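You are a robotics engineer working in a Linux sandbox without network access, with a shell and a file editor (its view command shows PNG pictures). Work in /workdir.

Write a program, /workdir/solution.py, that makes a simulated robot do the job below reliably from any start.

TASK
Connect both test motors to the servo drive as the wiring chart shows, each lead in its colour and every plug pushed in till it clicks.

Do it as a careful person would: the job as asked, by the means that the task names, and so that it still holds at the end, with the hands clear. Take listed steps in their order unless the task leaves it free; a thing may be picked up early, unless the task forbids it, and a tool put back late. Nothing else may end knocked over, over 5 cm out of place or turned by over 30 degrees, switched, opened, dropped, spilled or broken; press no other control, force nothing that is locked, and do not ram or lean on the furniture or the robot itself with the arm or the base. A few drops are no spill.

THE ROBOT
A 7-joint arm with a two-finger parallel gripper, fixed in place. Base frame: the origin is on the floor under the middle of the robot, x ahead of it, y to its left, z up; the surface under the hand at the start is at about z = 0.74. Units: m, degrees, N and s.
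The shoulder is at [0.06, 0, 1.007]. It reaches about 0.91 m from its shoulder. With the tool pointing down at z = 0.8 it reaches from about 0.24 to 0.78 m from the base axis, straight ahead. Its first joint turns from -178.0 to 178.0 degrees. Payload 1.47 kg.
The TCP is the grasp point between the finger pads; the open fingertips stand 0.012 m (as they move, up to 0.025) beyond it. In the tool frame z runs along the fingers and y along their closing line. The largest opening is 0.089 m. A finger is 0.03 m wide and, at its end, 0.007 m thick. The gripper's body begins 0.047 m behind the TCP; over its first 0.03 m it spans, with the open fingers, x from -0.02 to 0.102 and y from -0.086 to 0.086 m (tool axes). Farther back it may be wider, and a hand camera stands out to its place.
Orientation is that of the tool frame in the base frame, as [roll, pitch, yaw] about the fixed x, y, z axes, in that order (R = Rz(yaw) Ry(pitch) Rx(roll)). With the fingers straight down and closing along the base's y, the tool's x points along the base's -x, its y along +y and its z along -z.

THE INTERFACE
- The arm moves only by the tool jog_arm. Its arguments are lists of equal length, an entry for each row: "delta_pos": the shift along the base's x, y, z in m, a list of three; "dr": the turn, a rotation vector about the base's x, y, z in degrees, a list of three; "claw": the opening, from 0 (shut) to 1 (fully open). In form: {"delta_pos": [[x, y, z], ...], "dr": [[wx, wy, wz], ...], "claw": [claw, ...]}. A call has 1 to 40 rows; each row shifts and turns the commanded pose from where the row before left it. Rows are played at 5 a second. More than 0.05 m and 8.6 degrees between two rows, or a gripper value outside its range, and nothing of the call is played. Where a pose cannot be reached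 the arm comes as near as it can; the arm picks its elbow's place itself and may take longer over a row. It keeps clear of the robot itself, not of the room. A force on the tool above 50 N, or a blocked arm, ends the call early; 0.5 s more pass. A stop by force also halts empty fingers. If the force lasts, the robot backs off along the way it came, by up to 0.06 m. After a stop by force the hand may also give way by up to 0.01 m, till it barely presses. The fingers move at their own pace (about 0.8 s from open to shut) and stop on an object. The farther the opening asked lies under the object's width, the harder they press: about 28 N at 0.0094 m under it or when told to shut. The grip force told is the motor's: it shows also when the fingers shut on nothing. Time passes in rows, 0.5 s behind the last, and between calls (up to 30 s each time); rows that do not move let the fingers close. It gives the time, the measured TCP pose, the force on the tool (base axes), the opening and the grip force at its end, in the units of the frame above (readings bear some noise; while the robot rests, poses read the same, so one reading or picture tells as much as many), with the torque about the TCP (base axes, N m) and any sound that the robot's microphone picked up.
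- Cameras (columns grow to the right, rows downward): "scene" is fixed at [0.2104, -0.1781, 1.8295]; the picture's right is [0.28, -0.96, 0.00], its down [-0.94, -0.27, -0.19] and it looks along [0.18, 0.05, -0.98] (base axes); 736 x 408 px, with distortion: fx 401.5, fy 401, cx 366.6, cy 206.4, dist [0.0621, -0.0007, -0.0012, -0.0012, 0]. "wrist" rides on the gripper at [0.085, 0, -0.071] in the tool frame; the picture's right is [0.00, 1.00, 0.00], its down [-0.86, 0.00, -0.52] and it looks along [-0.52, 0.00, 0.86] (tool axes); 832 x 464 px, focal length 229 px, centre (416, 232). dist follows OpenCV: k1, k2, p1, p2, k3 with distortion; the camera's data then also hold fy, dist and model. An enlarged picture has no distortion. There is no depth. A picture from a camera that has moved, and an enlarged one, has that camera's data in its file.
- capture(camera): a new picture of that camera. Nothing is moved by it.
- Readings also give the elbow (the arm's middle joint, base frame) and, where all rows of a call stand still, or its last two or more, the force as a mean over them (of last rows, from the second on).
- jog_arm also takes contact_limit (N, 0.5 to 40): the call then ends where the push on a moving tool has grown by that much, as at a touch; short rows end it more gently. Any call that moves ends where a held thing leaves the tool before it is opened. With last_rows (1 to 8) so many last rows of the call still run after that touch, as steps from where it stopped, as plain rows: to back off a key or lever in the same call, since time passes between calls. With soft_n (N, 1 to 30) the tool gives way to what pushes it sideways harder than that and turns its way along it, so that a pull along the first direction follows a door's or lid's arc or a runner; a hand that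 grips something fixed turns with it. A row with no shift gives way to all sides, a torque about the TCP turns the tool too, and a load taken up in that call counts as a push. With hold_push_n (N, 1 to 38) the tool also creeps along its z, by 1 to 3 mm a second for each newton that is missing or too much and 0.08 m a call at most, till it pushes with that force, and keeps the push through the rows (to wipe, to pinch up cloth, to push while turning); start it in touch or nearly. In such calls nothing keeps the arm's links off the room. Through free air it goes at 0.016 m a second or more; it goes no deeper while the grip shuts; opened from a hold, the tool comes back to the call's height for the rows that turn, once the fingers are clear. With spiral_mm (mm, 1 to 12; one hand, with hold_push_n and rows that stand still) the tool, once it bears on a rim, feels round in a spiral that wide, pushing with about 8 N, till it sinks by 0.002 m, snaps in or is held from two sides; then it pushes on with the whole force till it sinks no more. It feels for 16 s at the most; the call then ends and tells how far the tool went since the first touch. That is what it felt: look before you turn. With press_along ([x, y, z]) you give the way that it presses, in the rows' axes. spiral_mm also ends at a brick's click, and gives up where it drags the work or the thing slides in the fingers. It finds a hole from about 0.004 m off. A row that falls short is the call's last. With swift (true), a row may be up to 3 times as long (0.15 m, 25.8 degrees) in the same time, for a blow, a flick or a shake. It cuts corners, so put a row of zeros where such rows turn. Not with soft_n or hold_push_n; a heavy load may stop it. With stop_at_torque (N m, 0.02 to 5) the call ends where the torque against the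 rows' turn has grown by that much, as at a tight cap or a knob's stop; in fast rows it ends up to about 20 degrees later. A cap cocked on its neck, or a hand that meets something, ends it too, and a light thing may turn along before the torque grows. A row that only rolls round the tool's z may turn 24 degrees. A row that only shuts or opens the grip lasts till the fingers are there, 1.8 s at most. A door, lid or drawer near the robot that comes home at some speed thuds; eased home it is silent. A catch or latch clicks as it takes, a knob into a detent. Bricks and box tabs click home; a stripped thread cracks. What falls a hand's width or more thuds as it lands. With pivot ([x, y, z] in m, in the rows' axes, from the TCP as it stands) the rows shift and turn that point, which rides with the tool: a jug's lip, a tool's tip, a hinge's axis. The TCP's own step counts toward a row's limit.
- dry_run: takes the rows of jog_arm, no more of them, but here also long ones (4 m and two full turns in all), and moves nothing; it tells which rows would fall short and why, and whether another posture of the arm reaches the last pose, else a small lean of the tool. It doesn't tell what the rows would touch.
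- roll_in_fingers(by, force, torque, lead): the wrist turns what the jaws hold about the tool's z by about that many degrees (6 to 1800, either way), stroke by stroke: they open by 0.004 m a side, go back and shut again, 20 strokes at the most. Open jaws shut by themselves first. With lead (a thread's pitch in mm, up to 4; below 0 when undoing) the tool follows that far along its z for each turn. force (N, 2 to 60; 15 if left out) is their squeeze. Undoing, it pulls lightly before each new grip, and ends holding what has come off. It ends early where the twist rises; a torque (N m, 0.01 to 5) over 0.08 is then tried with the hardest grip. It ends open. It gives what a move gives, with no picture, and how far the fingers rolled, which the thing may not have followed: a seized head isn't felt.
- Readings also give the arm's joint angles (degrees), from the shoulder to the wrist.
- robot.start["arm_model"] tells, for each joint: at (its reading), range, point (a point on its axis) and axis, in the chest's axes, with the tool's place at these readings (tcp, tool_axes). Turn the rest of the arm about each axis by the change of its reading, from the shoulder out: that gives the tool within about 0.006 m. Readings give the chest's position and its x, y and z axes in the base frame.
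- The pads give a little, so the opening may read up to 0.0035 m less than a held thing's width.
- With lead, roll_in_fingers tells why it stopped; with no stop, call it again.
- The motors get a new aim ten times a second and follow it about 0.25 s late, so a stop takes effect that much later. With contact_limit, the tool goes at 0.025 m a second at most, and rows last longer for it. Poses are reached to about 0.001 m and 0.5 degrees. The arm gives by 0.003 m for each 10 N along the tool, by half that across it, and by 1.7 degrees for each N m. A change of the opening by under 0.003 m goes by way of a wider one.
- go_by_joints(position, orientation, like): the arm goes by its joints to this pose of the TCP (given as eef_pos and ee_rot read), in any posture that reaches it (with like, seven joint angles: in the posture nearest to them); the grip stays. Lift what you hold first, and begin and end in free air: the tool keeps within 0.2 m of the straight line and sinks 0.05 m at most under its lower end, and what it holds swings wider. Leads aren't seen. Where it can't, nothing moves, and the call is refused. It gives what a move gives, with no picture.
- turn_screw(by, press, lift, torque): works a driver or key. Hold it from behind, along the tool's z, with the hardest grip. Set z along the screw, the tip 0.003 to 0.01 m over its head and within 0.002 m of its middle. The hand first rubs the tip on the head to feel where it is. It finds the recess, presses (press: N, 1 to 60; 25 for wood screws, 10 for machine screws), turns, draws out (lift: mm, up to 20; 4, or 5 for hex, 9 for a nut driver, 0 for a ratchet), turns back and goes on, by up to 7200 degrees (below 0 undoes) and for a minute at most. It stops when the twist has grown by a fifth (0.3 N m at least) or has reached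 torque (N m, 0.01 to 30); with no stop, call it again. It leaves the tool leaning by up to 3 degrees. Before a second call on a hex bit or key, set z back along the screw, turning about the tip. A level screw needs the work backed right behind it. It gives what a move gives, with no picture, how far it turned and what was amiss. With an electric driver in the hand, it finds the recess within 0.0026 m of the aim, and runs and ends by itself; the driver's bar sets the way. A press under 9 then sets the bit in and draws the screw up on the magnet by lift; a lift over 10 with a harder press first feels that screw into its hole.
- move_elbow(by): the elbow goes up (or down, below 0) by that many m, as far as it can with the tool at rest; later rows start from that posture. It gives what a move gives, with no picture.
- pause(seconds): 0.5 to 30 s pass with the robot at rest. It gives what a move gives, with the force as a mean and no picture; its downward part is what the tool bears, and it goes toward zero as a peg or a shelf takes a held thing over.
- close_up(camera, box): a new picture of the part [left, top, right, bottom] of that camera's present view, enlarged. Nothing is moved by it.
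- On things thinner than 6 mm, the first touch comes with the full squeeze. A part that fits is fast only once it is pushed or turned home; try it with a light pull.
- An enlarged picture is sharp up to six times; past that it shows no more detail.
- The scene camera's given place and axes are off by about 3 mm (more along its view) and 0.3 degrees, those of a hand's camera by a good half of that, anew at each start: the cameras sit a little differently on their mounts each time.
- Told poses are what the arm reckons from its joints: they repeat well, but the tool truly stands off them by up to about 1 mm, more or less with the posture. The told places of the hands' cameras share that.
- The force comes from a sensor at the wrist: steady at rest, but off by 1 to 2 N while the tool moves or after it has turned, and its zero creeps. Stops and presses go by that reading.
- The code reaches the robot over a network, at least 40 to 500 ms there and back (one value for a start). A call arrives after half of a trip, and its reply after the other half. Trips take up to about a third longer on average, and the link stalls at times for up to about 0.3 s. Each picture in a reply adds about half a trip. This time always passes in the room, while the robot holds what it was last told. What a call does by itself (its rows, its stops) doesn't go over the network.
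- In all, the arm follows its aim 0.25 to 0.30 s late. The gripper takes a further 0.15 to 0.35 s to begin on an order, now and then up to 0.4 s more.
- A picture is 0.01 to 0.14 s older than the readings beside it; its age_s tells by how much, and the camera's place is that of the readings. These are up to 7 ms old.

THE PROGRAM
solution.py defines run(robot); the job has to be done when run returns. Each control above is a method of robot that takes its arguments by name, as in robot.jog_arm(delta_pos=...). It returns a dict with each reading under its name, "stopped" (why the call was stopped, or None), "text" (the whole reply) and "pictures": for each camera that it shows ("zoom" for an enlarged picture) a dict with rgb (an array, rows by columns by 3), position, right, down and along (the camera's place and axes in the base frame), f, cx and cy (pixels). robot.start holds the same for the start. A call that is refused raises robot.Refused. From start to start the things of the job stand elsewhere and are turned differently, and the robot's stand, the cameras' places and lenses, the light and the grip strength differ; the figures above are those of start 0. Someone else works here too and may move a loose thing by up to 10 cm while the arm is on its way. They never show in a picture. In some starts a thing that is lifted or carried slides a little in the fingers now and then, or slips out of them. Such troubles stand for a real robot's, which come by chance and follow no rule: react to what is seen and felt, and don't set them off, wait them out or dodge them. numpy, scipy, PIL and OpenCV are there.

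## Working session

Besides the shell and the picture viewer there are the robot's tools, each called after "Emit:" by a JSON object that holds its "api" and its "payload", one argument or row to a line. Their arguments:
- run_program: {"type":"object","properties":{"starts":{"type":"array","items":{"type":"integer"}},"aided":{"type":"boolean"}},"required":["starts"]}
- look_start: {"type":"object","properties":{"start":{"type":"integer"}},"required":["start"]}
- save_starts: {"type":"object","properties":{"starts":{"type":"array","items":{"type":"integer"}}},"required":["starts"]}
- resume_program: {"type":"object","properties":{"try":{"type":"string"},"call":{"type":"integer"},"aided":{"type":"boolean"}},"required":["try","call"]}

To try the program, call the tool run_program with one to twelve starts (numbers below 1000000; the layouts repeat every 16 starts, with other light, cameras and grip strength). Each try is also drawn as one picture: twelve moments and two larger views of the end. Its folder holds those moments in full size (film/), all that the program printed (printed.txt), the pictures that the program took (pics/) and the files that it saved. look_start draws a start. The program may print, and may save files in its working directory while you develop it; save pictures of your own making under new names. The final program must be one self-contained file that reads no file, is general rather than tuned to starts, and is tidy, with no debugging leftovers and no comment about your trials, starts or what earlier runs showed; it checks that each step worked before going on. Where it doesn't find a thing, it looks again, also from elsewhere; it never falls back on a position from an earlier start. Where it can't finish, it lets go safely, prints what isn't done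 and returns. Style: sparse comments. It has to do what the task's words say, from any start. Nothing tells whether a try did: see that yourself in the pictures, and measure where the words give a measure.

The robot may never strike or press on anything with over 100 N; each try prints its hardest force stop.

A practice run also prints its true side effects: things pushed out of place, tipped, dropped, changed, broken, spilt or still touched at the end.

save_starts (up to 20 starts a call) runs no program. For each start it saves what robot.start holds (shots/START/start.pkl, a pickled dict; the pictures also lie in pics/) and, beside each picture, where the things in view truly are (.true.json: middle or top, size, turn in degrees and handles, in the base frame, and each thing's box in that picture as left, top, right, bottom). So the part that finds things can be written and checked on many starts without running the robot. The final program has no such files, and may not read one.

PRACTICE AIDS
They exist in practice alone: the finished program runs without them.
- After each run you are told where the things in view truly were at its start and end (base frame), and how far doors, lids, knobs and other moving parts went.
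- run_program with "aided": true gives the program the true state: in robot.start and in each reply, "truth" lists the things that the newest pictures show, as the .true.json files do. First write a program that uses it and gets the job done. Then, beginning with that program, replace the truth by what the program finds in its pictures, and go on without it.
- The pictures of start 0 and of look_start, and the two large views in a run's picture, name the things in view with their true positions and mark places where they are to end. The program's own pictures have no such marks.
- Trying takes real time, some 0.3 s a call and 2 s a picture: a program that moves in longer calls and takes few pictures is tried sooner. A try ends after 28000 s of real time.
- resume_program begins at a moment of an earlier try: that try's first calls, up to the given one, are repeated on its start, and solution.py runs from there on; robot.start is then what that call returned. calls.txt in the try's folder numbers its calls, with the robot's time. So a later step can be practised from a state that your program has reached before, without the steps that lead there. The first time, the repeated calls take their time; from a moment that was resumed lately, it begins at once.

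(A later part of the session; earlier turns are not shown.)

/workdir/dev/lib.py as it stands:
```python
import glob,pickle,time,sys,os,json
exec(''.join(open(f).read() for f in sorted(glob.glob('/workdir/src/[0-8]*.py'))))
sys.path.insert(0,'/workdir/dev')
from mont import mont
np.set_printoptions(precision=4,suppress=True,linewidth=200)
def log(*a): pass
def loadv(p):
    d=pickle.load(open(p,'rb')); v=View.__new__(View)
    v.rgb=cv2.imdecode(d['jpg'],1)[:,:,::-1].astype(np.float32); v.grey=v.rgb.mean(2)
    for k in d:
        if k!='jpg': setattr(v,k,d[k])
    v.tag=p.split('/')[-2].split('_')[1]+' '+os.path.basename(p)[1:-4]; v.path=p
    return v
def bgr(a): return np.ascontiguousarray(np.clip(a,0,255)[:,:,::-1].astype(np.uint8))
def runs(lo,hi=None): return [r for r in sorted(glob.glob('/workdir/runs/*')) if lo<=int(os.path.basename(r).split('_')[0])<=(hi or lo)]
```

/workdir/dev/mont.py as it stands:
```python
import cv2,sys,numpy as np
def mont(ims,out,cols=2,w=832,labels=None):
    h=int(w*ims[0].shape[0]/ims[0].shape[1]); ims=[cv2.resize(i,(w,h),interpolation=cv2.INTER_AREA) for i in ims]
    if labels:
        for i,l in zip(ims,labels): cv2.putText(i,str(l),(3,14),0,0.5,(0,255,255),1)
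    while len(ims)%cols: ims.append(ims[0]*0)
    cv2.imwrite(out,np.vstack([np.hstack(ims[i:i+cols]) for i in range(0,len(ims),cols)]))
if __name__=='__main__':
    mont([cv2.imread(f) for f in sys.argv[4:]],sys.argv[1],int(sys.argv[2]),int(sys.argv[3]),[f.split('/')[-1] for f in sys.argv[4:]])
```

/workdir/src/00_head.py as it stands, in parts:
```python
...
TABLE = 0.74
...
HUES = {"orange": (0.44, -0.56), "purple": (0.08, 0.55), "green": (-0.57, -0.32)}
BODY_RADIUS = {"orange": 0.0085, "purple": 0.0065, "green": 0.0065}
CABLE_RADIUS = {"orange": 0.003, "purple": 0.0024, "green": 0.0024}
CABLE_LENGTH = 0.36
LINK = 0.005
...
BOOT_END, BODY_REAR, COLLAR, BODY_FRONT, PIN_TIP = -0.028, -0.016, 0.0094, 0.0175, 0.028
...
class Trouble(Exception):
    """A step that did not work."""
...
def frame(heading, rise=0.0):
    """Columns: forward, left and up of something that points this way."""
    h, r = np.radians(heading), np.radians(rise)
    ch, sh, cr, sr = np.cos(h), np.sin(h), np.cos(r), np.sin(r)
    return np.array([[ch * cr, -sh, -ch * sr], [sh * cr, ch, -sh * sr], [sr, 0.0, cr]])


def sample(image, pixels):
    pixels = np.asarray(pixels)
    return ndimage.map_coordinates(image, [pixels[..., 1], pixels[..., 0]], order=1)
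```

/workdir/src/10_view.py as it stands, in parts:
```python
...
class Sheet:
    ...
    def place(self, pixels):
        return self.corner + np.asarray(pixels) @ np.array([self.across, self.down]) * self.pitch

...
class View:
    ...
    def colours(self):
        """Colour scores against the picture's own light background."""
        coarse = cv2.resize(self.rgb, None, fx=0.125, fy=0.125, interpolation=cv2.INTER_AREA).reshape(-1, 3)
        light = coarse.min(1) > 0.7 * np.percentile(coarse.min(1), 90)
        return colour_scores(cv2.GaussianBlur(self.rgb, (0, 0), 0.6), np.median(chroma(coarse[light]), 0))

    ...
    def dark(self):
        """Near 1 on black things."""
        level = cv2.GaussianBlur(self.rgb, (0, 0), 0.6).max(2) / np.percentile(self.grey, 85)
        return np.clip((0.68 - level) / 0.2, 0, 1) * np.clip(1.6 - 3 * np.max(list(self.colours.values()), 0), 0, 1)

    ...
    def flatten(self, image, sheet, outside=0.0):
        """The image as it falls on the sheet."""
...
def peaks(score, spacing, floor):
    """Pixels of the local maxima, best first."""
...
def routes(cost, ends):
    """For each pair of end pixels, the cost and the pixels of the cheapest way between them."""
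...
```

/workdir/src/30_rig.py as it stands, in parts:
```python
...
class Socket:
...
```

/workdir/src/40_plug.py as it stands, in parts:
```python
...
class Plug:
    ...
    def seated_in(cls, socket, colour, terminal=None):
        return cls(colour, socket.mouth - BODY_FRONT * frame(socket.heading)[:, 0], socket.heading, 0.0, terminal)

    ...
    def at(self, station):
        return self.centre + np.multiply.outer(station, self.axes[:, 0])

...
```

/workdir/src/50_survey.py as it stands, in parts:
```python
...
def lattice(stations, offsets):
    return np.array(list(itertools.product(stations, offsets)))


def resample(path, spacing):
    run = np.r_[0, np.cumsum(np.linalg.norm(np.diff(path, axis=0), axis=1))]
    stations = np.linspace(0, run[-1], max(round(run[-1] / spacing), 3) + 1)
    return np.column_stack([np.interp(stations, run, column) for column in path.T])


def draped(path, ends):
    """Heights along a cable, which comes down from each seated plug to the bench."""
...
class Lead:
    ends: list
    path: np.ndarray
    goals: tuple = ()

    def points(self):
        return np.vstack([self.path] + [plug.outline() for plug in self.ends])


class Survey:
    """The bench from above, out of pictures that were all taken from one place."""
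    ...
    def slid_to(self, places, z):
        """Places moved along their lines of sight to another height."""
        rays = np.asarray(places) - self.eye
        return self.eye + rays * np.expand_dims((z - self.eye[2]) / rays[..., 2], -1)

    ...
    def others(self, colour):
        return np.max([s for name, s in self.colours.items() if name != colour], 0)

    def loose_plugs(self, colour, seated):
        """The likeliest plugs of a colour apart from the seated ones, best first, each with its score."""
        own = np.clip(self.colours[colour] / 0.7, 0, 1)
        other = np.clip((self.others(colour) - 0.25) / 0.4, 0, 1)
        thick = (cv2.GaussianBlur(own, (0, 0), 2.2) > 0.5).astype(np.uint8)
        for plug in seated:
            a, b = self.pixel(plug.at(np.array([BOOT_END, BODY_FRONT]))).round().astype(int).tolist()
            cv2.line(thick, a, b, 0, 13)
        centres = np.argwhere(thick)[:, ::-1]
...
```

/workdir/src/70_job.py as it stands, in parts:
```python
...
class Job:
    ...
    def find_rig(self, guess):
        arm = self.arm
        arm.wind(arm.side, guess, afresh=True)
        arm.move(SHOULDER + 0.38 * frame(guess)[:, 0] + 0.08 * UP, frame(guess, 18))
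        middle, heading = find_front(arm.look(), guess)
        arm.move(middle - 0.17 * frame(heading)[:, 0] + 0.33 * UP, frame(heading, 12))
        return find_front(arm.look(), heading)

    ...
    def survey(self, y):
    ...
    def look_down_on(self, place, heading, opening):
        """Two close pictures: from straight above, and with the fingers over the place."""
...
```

View /workdir/v/a.png

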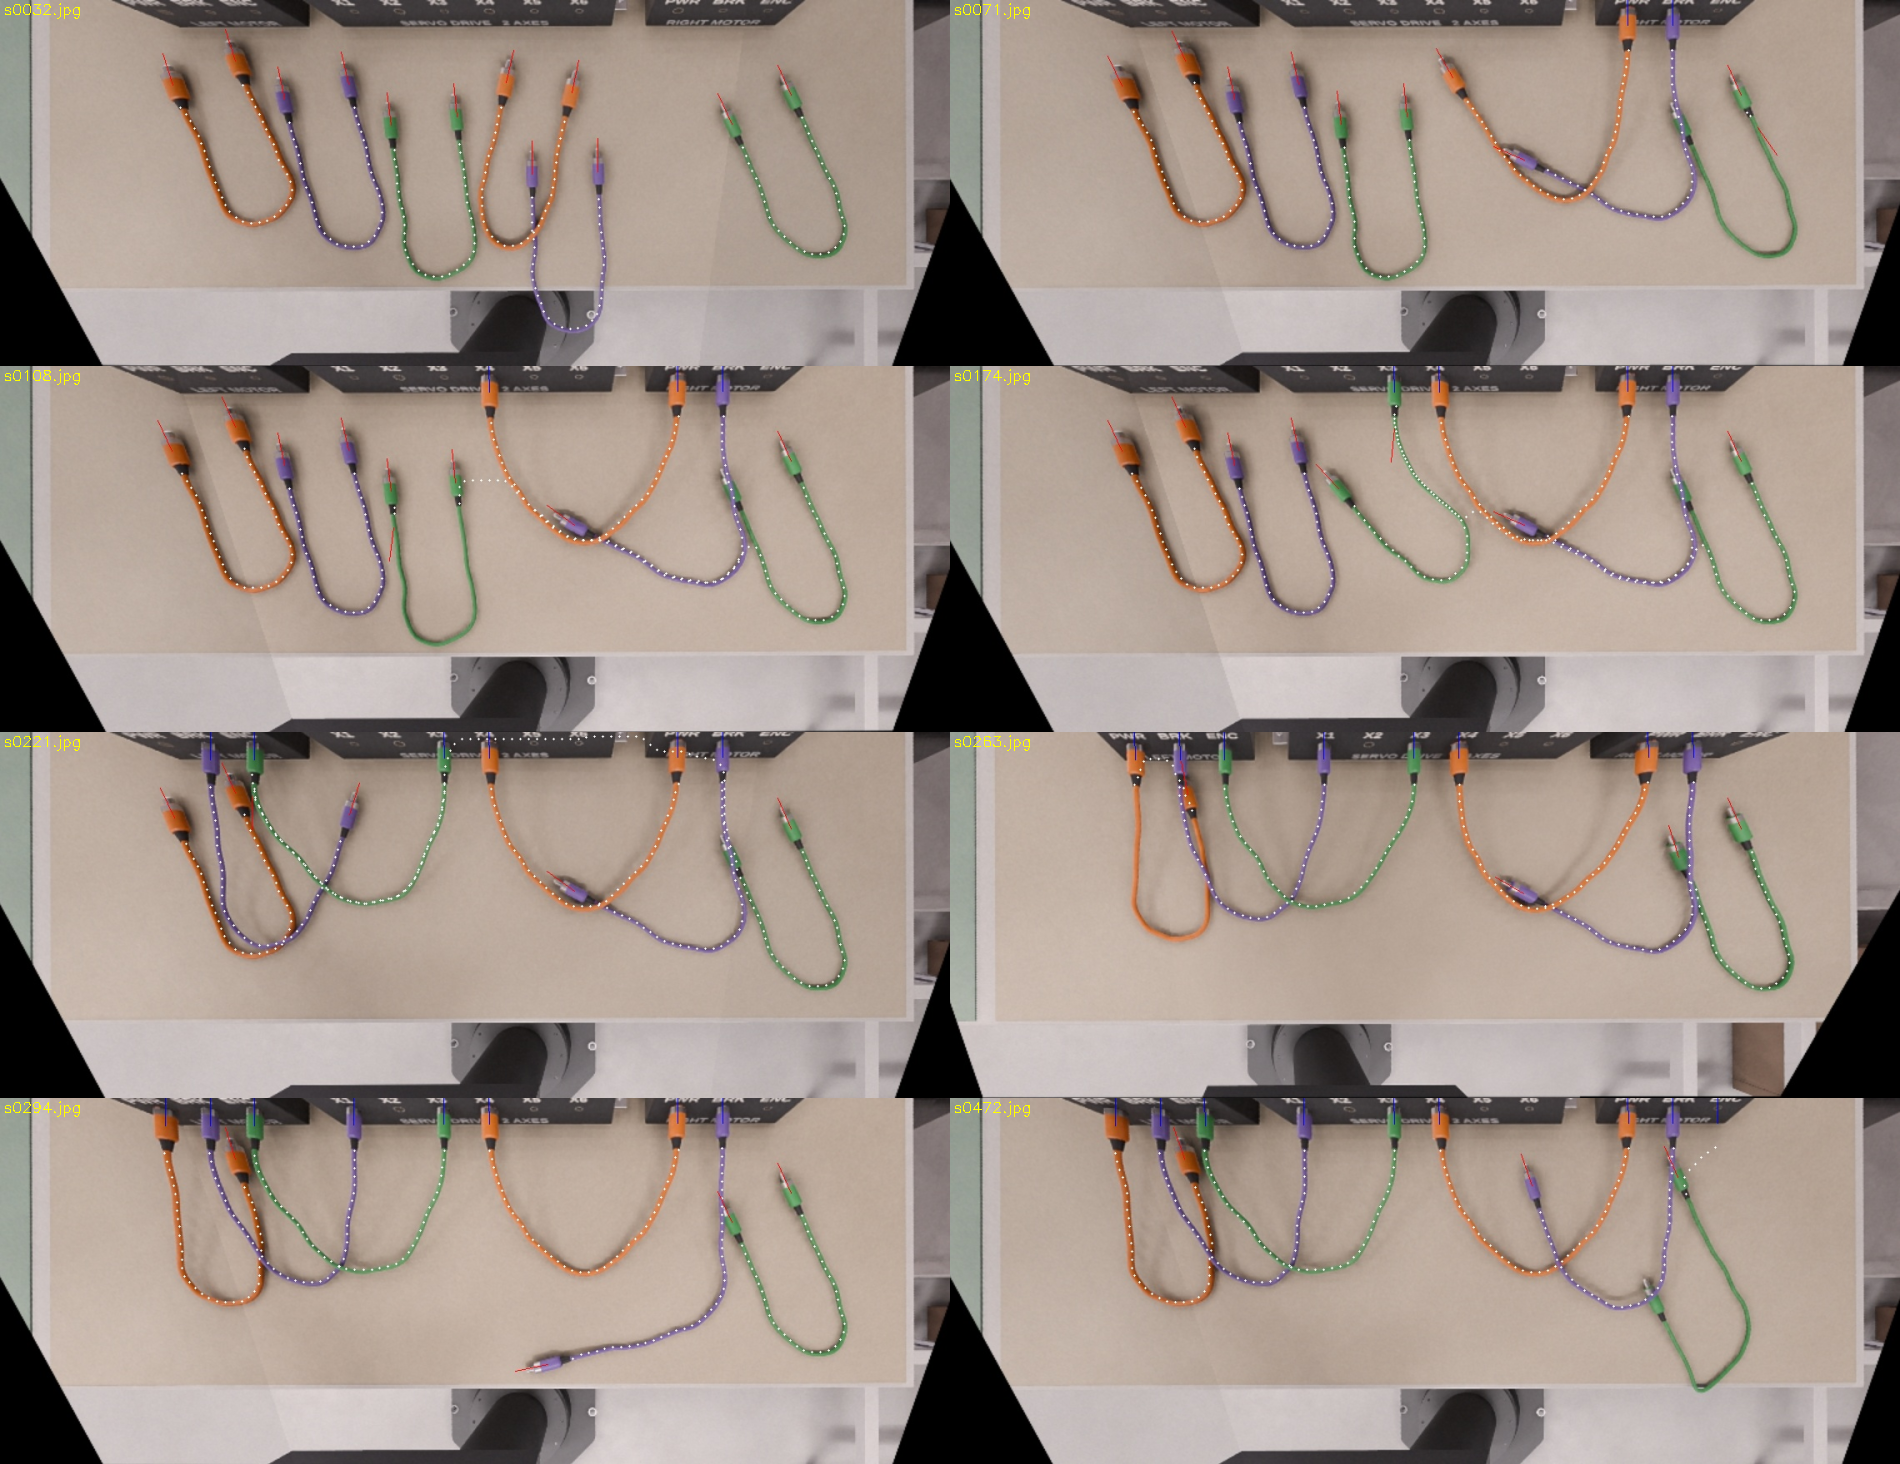

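```bash
cd /workdir/runs/010_start0 && awk '/WORK green right ENC \[-0.0855/,/pairing orange/' log.txt | grep 'snap\|depth\|#37[6-9]\|#38[0-1]' | cut -c1-150; grep -A16 'pull 0.0137' log.txt | cut -c1-150 | grep -v look; echo; awk '/WORK orange left PWR/,/pairing orange/' log.txt | tail -12 | cut -c1-150; cd /workdir; cat > /tmp/a.py <<'E'
exec(open('/workdir/dev/lib.py').read())
r=runs(10)[0]
fs=sorted(glob.glob(r+'/v*look_down_on.pkl'))
fs=[f for f in fs if 263<int(f.split('/v')[-1][:4])<272 or 451<int(f.split('/v')[-1][:4])<472]
print([f[-22:] for f in fs])
ims=[bgr(loadv(f).rgb) for f in fs]
cv2.imwrite('/workdir/v/a.png',np.vstack([np.hstack(ims[:2]),np.hstack([ims[2],ims[4]])]))
E
python3 /tmp/a.py
```

```text
    #376 jog t 556.5 [0.5561, -0.396, 0.801] F [0.4, 1.0, 0.3] w 0.0127 J [-1, 59, -57, 80, 51, 68, 115] 
    #377 jog t 559.3 [0.5684, -0.3976, 0.8024] F [-14.2, 5.1, 6.2] w 0.0127 J [-3, 61, -56, 75, 50, 70, 118] 18.0 heard: snap
   depth 0.01 [-14.2309, 5.0132, 6.2]
    #378 jog t 560.1 [0.5682, -0.3975, 0.8022] F [-0.3, -0.2, -0.2] w 0.0127 J [-2, 60, -56, 76, 50, 69, 117] 
    #379 jog t 561.7 [0.5682, -0.3975, 0.803] F [0.3, 0.2, -0.6] w 0.0228 J [-2, 60, -56, 76, 50, 69, 117] 
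    #380 jog t 563.3 [0.5652, -0.3977, 0.8725] F [0.0, 0.0, 0.0] w 0.0228 J [-2, 55, -59, 74, 46, 75, 119] 
    #381 jog t 565.5 [0.4643, -0.1937, 1.0998] F [0.2, 0.6, -0.2] w 0.0887 J [47, 29, -93, 87, 21, 102, 134] 
   pull 0.0137 15 0.0045 [-0.134, -0.0162] [-0.2199, -0.3086, 0.7465] 11.5551 0.0232
    #457 jog t 659.3 [0.4915, -0.3355, 0.8898] F [-0.4, -0.7, 0.0] w 0.0203 J [16, 37, -66, 103, 38, 64, 99] 
    #458 jog t 660.4 [0.4754, -0.3313, 0.8893] F [-0.8, -1.2, -0.5] w 0.0163 J [18, 34, -66, 107, 35, 62, 90] 
    #460 jog t 661.7 [0.4005, -0.3684, 0.8352] F [-0.8, -1.0, -0.6] w 0.0163 J [11, 33, -64, 117, 38, 53, 79] 
    #462 jog t 662.7 [0.3998, -0.37, 0.8151] F [-0.8, -0.6, -0.1] w 0.0163 J [9, 36, -61, 117, 41, 51, 79] 
    #463 jog t 665.3 [0.4001, -0.3702, 0.7653] F [-0.1, -0.3, 0.2] w 0.0163 J [4, 40, -55, 117, 47, 47, 76] 6.0
    #464 jog t 666.7 [0.4001, -0.37, 0.7652] F [0.1, -0.1, 0.1] w 0.0044 J [4, 40, -55, 117, 47, 47, 76] 
    #465 jog t 667.7 [0.3999, -0.3701, 0.7729] F [0.1, -0.3, -0.5] w 0.0044 J [5, 40, -56, 117, 47, 48, 76] 
    #466 jog t 673.9 [0.2793, -0.3829, 0.7734] F [-0.2, 0.2, 0.5] w 0.0044 J [3, 32, -62, 131, 46, 41, 62] 8.0 heard: pop stopped in row 28: the force
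    #467 jog t 674.9 [0.2803, -0.3826, 0.7676] F [0.2, -0.2, 0.0] w 0.0044 J [2, 33, -61, 131, 47, 40, 62] 6.0
    #468 jog t 676.2 [0.2803, -0.3826, 0.7676] F [0.3, -0.1, 0.2] w 0.0131 J [2, 33, -61, 131, 47, 40, 62] 
    #469 jog t 677.8 [0.2794, -0.3823, 0.8699] F [0.2, 0.0, -0.4] w 0.0131 J [22, 23, -85, 130, 30, 51, 73] 
    #470 jog t 680.0 [0.464, -0.1924, 1.0999] F [0.9, 1.1, 0.1] w 0.0887 J [45, 40, -100, 86, 30, 106, 127] 

   ring [array([ 0.    , -0.0002, -0.0004])]
    #256 jog t 384.0 [0.555, 0.2726, 0.7974] F [-0.8, -0.7, -0.4] w 0.0163 J [-18, 45, 56, 104, -49, 54, -120] 
    #257 jog t 387.0 [0.5668, 0.2725, 0.7983] F [-2.0, -0.8, 2.3] w 0.0163 J [-16, 47, 55, 101, -48, 56, -121] 18.0 heard: snap stopped in row 11: the
   depth 0.0088 [-1.9951, -0.8122, 2.3]
    #258 jog t 387.8 [0.5666, 0.2724, 0.7981] F [-0.2, 0.1, -0.3] w 0.0163 J [-16, 47, 55, 101, -48, 55, -121] 
    #259 jog t 389.0 [0.5671, 0.2723, 0.7987] F [0.0, -0.3, -0.1] w 0.0272 J [-16, 47, 55, 101, -48, 56, -121] 
    #260 jog t 390.4 [0.5641, 0.2721, 0.8683] F [-0.2, -0.2, -0.1] w 0.0272 J [-20, 40, 61, 100, -42, 62, -124] 
    #261 jog t 392.6 [0.4672, 0.1064, 1.1] F [-0.2, -0.7, -0.5] w 0.0887 J [-70, 22, 100, 93, -16, 100, -148] 
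    #262 look 0262_survey
    #263 look 0263_survey
   found orange 1 [(-0.046, 0.284, 12, 1.43), (-0.048, -0.266, -174, 1.1), (-0.004, -0.256, 18, 1.1), (-0.18, -0.117, 102, 1.07), (-0.048, -0.039, 168
   pairing orange [inf, -0.01, inf, inf, inf, inf]
['v0265_look_down_on.pkl', 'v0268_look_down_on.pkl', 'v0453_look_down_on.pkl', 'v0456_look_down_on.pkl', 'v0459_look_down_on.pkl', 'v0461_look_down_on.pkl']
```

View /workdir/v/a.png

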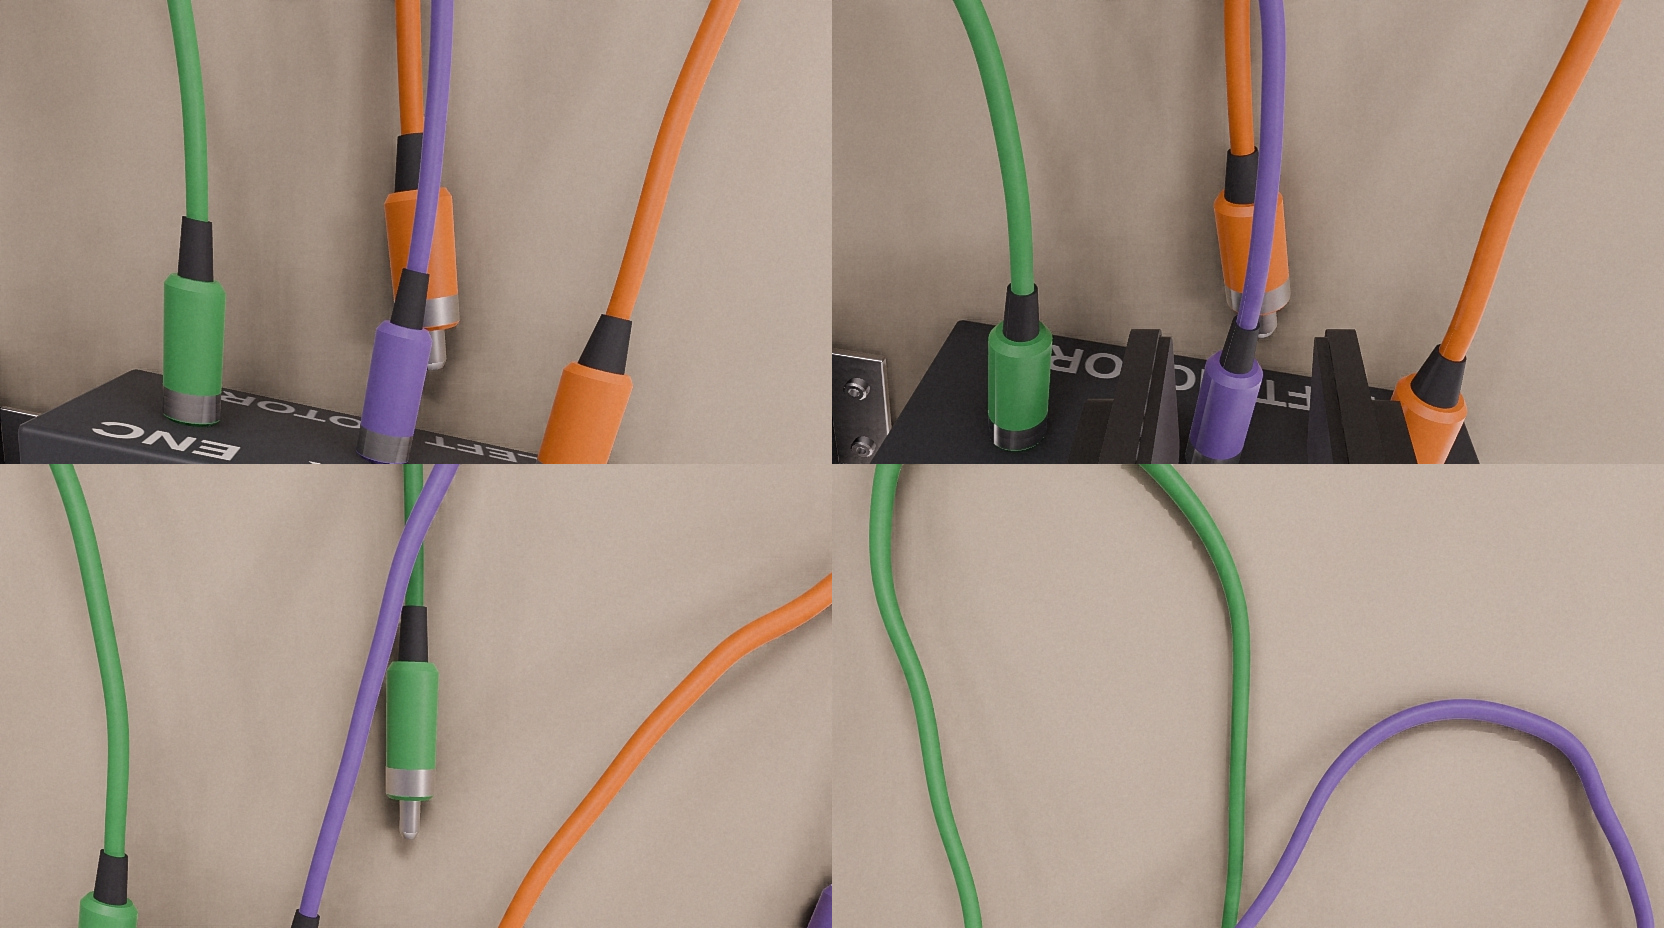

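```bash
cd /workdir; ls runs/010_start0/film; cat > /tmp/a.py <<'E'
exec(open('/workdir/dev/lib.py').read())
r=runs(11)[0].replace('start10','start3')
a=bgr(loadv(sorted(glob.glob(r+'/v*chart.pkl'))[0]).rgb)[::-1,::-1]
b=bgr(loadv(sorted(glob.glob(r+'/v*find_rig.pkl'))[1]).rgb)[::-1,::-1]
fs=sorted(glob.glob('/workdir/runs/010_start0/film/*'))
c=[cv2.resize(cv2.imread(f),(832,600)) for f in (fs[3],fs[7])]
cv2.imwrite('/workdir/v/a.png',np.vstack([np.hstack([a,b]),np.hstack(c)]))
E
python3 /tmp/a.py
```

```text
00_0s.png
01_44s.png
02_80s.png
03_119s.png
04_171s.png
05_240s.png
06_304s.png
07_422s.png
08_583s.png
09_722s.png
10_844s.png
11_954s.png
```

View /workdir/v/a.png

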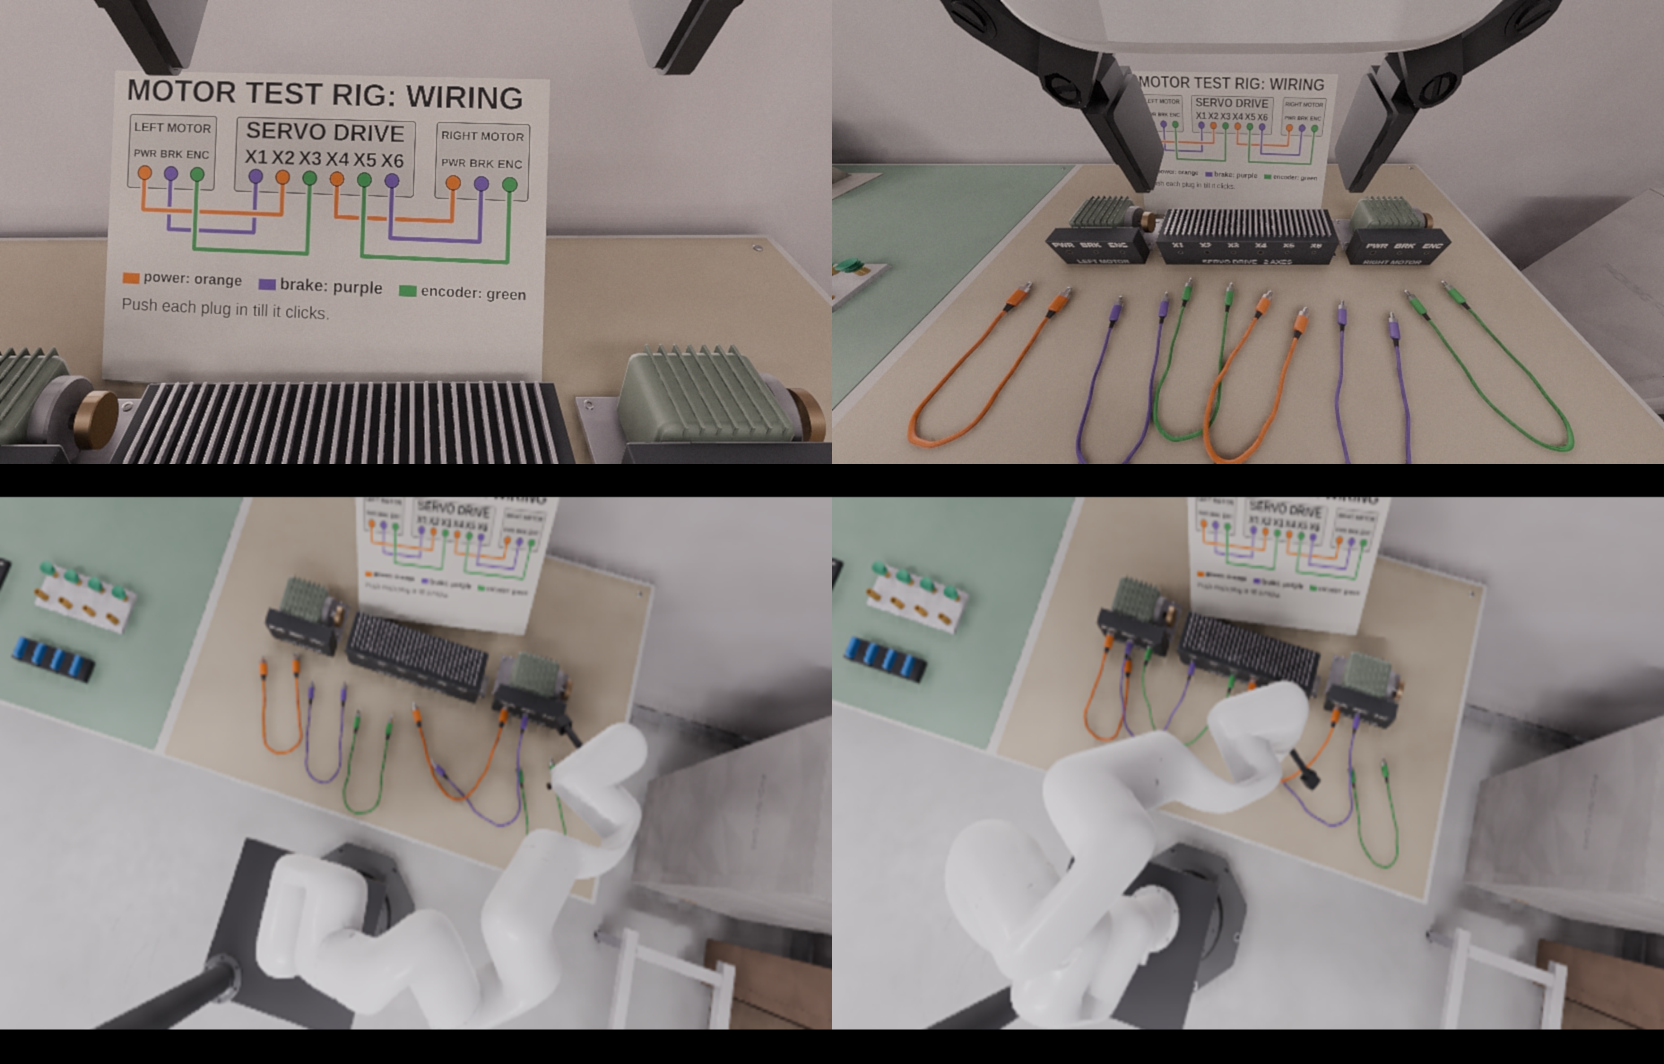

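```bash
cd /workdir && python3 - <<'E'
import re
def sub(p,a,b):
    s=open(p).read(); assert s.count(a)==1,(p,a,s.count(a)); open(p,'w').write(s.replace(a,b))
def between(p,a,b,new):
    s=open(p).read(); i=s.index(a); j=s.index(b,i) if b else len(s); open(p,'w').write(s[:i]+new+s[j:])
open('dev/ed.py','w').write('''def sub(p,a,b):
    p='/workdir/src/'+p; s=open(p).read(); assert s.count(a)==1,(p,a,s.count(a)); open(p,'w').write(s.replace(a,b))
def between(p,a,b,new):
    p='/workdir/src/'+p; s=open(p).read(); i=s.index(a); j=s.index(b,i) if b else len(s); open(p,'w').write(s[:i]+new+s[j:])
''')
exec(open('dev/ed.py').read())
between('50_survey.py','    def loose_plugs',None,'''    def shows(self, plug):
        return sample(self.colours[plug.colour], self.pixel(plug.at(np.linspace(-0.012, 0.004, 5)))).max() > 0.4

    def loose_plugs(self, colour, seated):
        """The likeliest plugs of a colour apart from the seated ones, best first, each with its score."""
        own = np.clip(self.colours[colour] / 0.7, 0, 1)
        other = cv2.dilate(np.clip((self.others(colour) - 0.15) / 0.4, 0, 1), np.ones((2, 2), np.uint8)) * (1 - own)
        thick = (cv2.GaussianBlur(own, (0, 0), 2.2) > 0.5 - 0.6 * cv2.GaussianBlur(other, (0, 0), 2.2).clip(0, 0.6))
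        thick = thick.astype(np.uint8)
        for plug in seated:
            a, b = self.pixel(plug.at(np.array([BOOT_END, BODY_FRONT]))).round().astype(int).tolist()
            cv2.line(thick, a, b, 0, 13)
        centres = np.argwhere(thick)[:, ::-1]
        if not len(centres):
            return []
        r, body = BODY_RADIUS[colour], np.linspace(-0.013, 0.006, 6)
        flesh, flanks = lattice(body, np.linspace(-1, 1, 5) * (r - 0.0015)), lattice(body, (-r - 0.004, r + 0.004))
        boot, nose = lattice((-0.025, -0.022, -0.019), (-0.001, 0.001)), lattice((0.013, 0.021, 0.025), (-0.002, 0.002))
        tail = lattice((-0.036, -0.032), (0.0,))
        best, headings = np.zeros(own.shape, np.float32), np.zeros(own.shape)
        for heading in range(-180, 180, 6):
            turn = frame(heading)[:2, :2] / self.sheet.pitch

            def share(image, points):
                pixels = centres[:, None] + points @ turn.T
                return sample(image, pixels).mean(1) / (1 - 0.7 * sample(other, pixels).mean(1))

            score = (share(own, flesh) - 0.7 * share(own, flanks) + 0.5 * share(self.dark, boot)
                     - 0.25 * share(own, boot) - 0.5 * share(own, nose) + 0.2 * share(own, tail))
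            better = score > best[centres[:, 1], centres[:, 0]]
            best[centres[better, 1], centres[better, 0]] = score[better]
            headings[centres[better, 1], centres[better, 0]] = heading
        plugs = []
        for pixel, score in itertools.islice(peaks(best, 0.012 / self.sheet.pitch, 0.35), 14):
            centre = np.r_[self.sheet.place(pixel)[:2], TABLE + r]
            plugs.append((Plug(colour, centre, headings[pixel[1], pixel[0]]), score))
        return plugs

    def trace(self, colour, seated, connections):
        """The leads of a colour, one for each connection: the plugs that cables of the right length join."""
        found = [(plug, 1.5) for plug in seated]
        if len(seated) < 2 * len(connections):
            found += self.loose_plugs(colour, seated)
        if len(found) < 2 * len(connections):
            raise Trouble(f"a {colour} plug is not in view")
        plugs, scores = zip(*found)
        own, other = (cv2.dilate(m, np.ones((2, 2), np.uint8))[::2, ::2] for m in (self.colours[colour], self.others(colour)))
        cost = np.where(own > 0.4, 2.0 - own, np.where((other > 0.4) | (self.dark[::2, ::2] > 0.7), 4.0, 12.0))
        ways = routes(cost, self.pixel([plug.at(BOOT_END) for plug in plugs]) / 2)

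        def lead_for(pair, connection):
            ends = [plugs[i] for i in pair]
            path = resample(self.sheet.place(ndimage.gaussian_filter1d(2.0 * ways[pair][1], 1.5, axis=0, mode="nearest")), LINK)
            unseen = ways[pair][0] * 2 * self.sheet.pitch - 1.3 * length_of(path)
            path = resample(self.slid_to(path, draped(path, ends)), LINK)
            goals = connection if ends[0].centre[1] > ends[1].centre[1] else connection[::-1]
            if any(plug.terminal not in (None, goal) for plug, goal in zip(ends, goals)):
                goals = goals[::-1]
            doubt = unseen + np.sqrt(max(abs(length_of(path) - CABLE_LENGTH), 0.01)) + 0.7 * sum(1.5 - scores[i] for i in pair)
            return Lead(ends, path, goals, doubt)

        options = [[lead_for(pair, connection) for pair in ways
                    if {plugs[i].terminal for i in pair} - {None} == {p.terminal for p in seated} & set(connection)]
                   for connection in connections]

        def misgiving(leads):
            far = sum(plug.centre[1] * np.sign(np.mean(lead.goals) - 5.5) for lead in leads for plug in lead.ends)
            return sum(lead.doubt for lead in leads) + 0.05 * far

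        return min((leads for leads in itertools.product(*options)
                    if len({plug for lead in leads for plug in lead.ends}) == 2 * len(leads)), key=misgiving)


''')
sub('50_survey.py','''    goals: tuple = ()
''','''    goals: tuple = ()
    doubt: float = 0.0
''')
sub('50_survey.py','''def resample(''','''def length_of(path):
    return float(np.linalg.norm(np.diff(path, axis=0), axis=1).sum())


def resample(''')
E
cat >> dev/lib.py <<'E'
WIRING=[('orange', 0, 4), ('orange', 6, 9), ('purple', 1, 3), ('purple', 8, 10), ('green', 2, 5), ('green', 7, 11)]
def overlay(survey,tiles,leads):
    im = np.max([v.flatten(v.rgb, survey.sheet) for v in tiles], 0)
    im = cv2.resize(bgr(im), None, fx=1.5, fy=1.5)
    for lead in leads:
        for p in survey.pixel(lead.path[::2]): cv2.circle(im, (p * 1.5 + .25).round().astype(int).tolist(), 1, (255, 255, 255), -1)
        for e in lead.ends:
            a, b = (survey.pixel(e.at(np.array([0, 0.04]))) * 1.5 + .25).round().astype(int).tolist()
            cv2.line(im, a, b, (0, 0, 255) if e.terminal is None else (255, 0, 0), 1)
    return np.ascontiguousarray(im.transpose(1, 0, 2)[::-1, ::-1][:440, 90:-90])
def surveys(r):
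    g=[]
    for f in sorted(glob.glob(r+'/v*survey.pkl')):
        n=int(f.split('/v')[-1][:4])
        if g and n==g[-1][0]+1: g[-1]=(n,g[-1][1]+[f])
        else: g.append((n,[f]))
    return g
E
cat > /tmp/a.py <<'E'
exec(open('/workdir/dev/lib.py').read())
for r in runs(10,11):
    so=[np.array(eval(l[7:l.index(']')+1])) for l in open(r+'/log.txt') if l.startswith('socket') and float(l.split()[-1])<0.002][-12:]
    for n,fs in surveys(r)[:20]:
        tiles=[loadv(f) for f in fs]; t0=time.time(); S=Survey(tiles)
        seated=[Plug.seated_in(Socket('',so[k],0,0),c,k) for c,*ks in WIRING for k in ks]
        seated=[p for p in seated if S.shows(p)]
        leads=[l for c in HUES for l in S.trace(c,[p for p in seated if p.colour==c],[w[1:] for w in WIRING if w[0]==c])]
        print(r[-7:],n,len(seated),' '.join('%d/%.2f'%(length_of(l.path)*1000,l.doubt) for l in leads),'%.1fs'%(time.time()-t0))
vals=[]
for r in runs(10,11):
    for l in open(r+'/log.txt'):
        if l.startswith('rings'): vals+=[(p[1],v) for p,b,v in eval(l[6:])]
vals=np.array(vals); ok=abs(vals[:,0]-0.78)<0.012
print(np.sort(vals[ok,1])[:8],vals[ok,0].min(),vals[ok,0].max(),np.sort(vals[~ok,1])[-5:],np.unique(vals[~ok,0].round(3)))
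E
python3 /tmp/a.py
```

```text
_start0 32 0 380/0.25 367/-0.05 373/0.08 365/0.00 368/-0.22 361/-0.14 4.5s
_start0 51 1 379/0.25 367/-0.08 372/0.08 370/0.06 368/-0.23 362/-0.14 4.5s
_start0 71 2 381/0.23 373/0.02 372/0.07 370/0.06 371/-0.21 361/0.07 3.9s
_start0 81 2 372/-0.07 376/0.10 365/-0.01 369/0.12 367/-0.22 359/0.28 3.8s
_start0 108 3 380/0.21 373/0.08 373/0.03 371/0.14 368/-0.21 361/0.05 4.6s
_start0 142 3 379/0.26 374/0.09 372/0.06 376/0.19 370/-0.19 362/0.05 3.5s
_start0 174 4 382/0.22 374/0.10 372/0.06 369/0.15 372/-0.04 361/0.05 3.5s
_start0 200 5 374/0.03 382/0.12 377/0.08 369/0.19 372/-0.05 361/0.26 4.0s
_start0 221 6 377/0.27 373/0.08 384/0.10 373/0.17 372/0.07 358/0.04 4.7s
_start0 243 7 371/0.04 383/0.12 376/0.11 369/0.22 377/0.08 361/0.25 4.4s
_start0 263 8 122/0.71 383/0.12 374/0.11 369/0.24 377/0.08 360/0.26 4.3s
_start0 272 8 123/0.71 382/0.12 374/0.11 369/0.21 376/0.08 359/0.27 4.3s
_start0 294 8 383/0.16 372/0.08 374/0.07 374/0.05 376/0.08 362/-0.15 4.0s
_start0 327 8 383/0.17 373/0.11 374/0.08 369/0.05 377/0.08 361/-0.14 4.1s
_start0 363 8 383/0.18 373/0.11 374/0.07 371/0.06 377/0.09 362/-0.14 3.9s
_start0 383 9 384/0.17 373/0.11 374/0.07 370/0.05 377/0.08 371/-0.02 4.9s
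_start0 417 9 382/0.18 373/0.11 374/0.07 369/0.04 376/0.08 373/-0.02 4.1s
_start0 451 9 384/0.18 374/0.12 374/0.07 369/0.05 377/0.08 373/-0.01 5.8s
_start0 472 8 383/0.18 372/0.11 374/0.07 378/0.06 376/0.08 359/-0.05 4.9s
_start0 506 8 383/0.19 372/0.11 374/0.07 372/0.09 376/0.08 113/0.47 5.1s
start11 32 0 357/0.06 378/-0.07 367/0.01 360/0.13 368/-0.08 367/0.27 5.5s
start15 32 0 373/-0.08 369/-0.09 367/-0.02 366/0.17 373/-0.12 368/0.23 5.7s
start17 32 0 373/0.56 367/0.07 364/0.21 370/0.08 372/-0.16 368/-0.15 5.6s
_start4 32 0 368/0.07 372/-0.18 354/0.22 366/0.01 362/-0.19 372/-0.21 5.5s
_start5 32 0 372/0.25 367/-0.15 367/0.16 367/-0.02 372/-0.19 372/-0.22 5.1s
_start6 32 0 369/0.24 367/-0.07 360/0.28 370/0.04 376/-0.13 363/-0.11 5.1s
_start7 32 0 371/-0.05 379/0.12 372/0.07 366/0.07 372/-0.09 362/0.32 5.8s
_start8 32 0 353/0.37 369/-0.17 358/0.19 372/0.08 367/-0.09 369/-0.16 6.1s
_start9 32 0 355/0.33 369/-0.11 366/0.12 373/0.12 371/-0.17 372/-0.06 5.4s
[0.083 0.132 0.148 0.176 0.186 0.189 0.189 0.194] 0.7736 0.7862 [0.09  0.099 0.101 0.126 0.153] [0.76  0.795 0.797 0.799 0.802 0.804]
```

```bash
cd /workdir && python3 - <<'E'
exec(open('dev/ed.py').read())
sub('00_head.py','CABLE_LENGTH = 0.36','CABLE_LENGTH = 0.37')
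between('00_head.py','def sample',None,'''def sample(image, pixels):
    pixels = np.asarray(pixels, np.float32)
    rows = pixels.reshape(len(pixels), -1, 2)
    parts = [cv2.remap(image, rows[i:i + 30000], None, cv2.INTER_LINEAR) for i in range(0, len(rows), 30000)]
    return np.concatenate(parts).reshape(pixels.shape[:-1])


''')
E
cat > /tmp/a.py <<'E'
exec(open('/workdir/dev/lib.py').read())
ims=[]
for r,nn in (('010_start0',506),('011_start17',32),('011_start8',32),('011_start9',32),('011_start4',32),('011_start7',32)):
    r='/workdir/runs/'+r
    so=[np.array(eval(l[7:l.index(']')+1])) for l in open(r+'/log.txt') if l.startswith('socket') and float(l.split()[-1])<0.002][-12:]
    for n,fs in surveys(r):
        if n!=nn: continue
        tiles=[loadv(f) for f in fs]; t0=time.time(); S=Survey(tiles)
        seated=[Plug.seated_in(Socket('',so[k],0,0),c,k) for c,*ks in WIRING for k in ks]
        seated=[p for p in seated if S.shows(p)]
        leads=[l for c in HUES for l in S.trace(c,[p for p in seated if p.colour==c],[w[1:] for w in WIRING if w[0]==c])]
        ims.append(overlay(S,tiles,leads)); print(time.time()-t0)
cv2.imwrite('/workdir/v/a.png',cv2.resize(np.vstack([np.hstack(ims[i:i+2]) for i in (0,2,4)]),None,fx=.8,fy=.8,interpolation=cv2.INTER_AREA))
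E
python3 /tmp/a.py
```

```text
2.22904109954834
2.3899104595184326
2.9986767768859863
2.796262502670288
2.893117666244507
2.495845079421997
```

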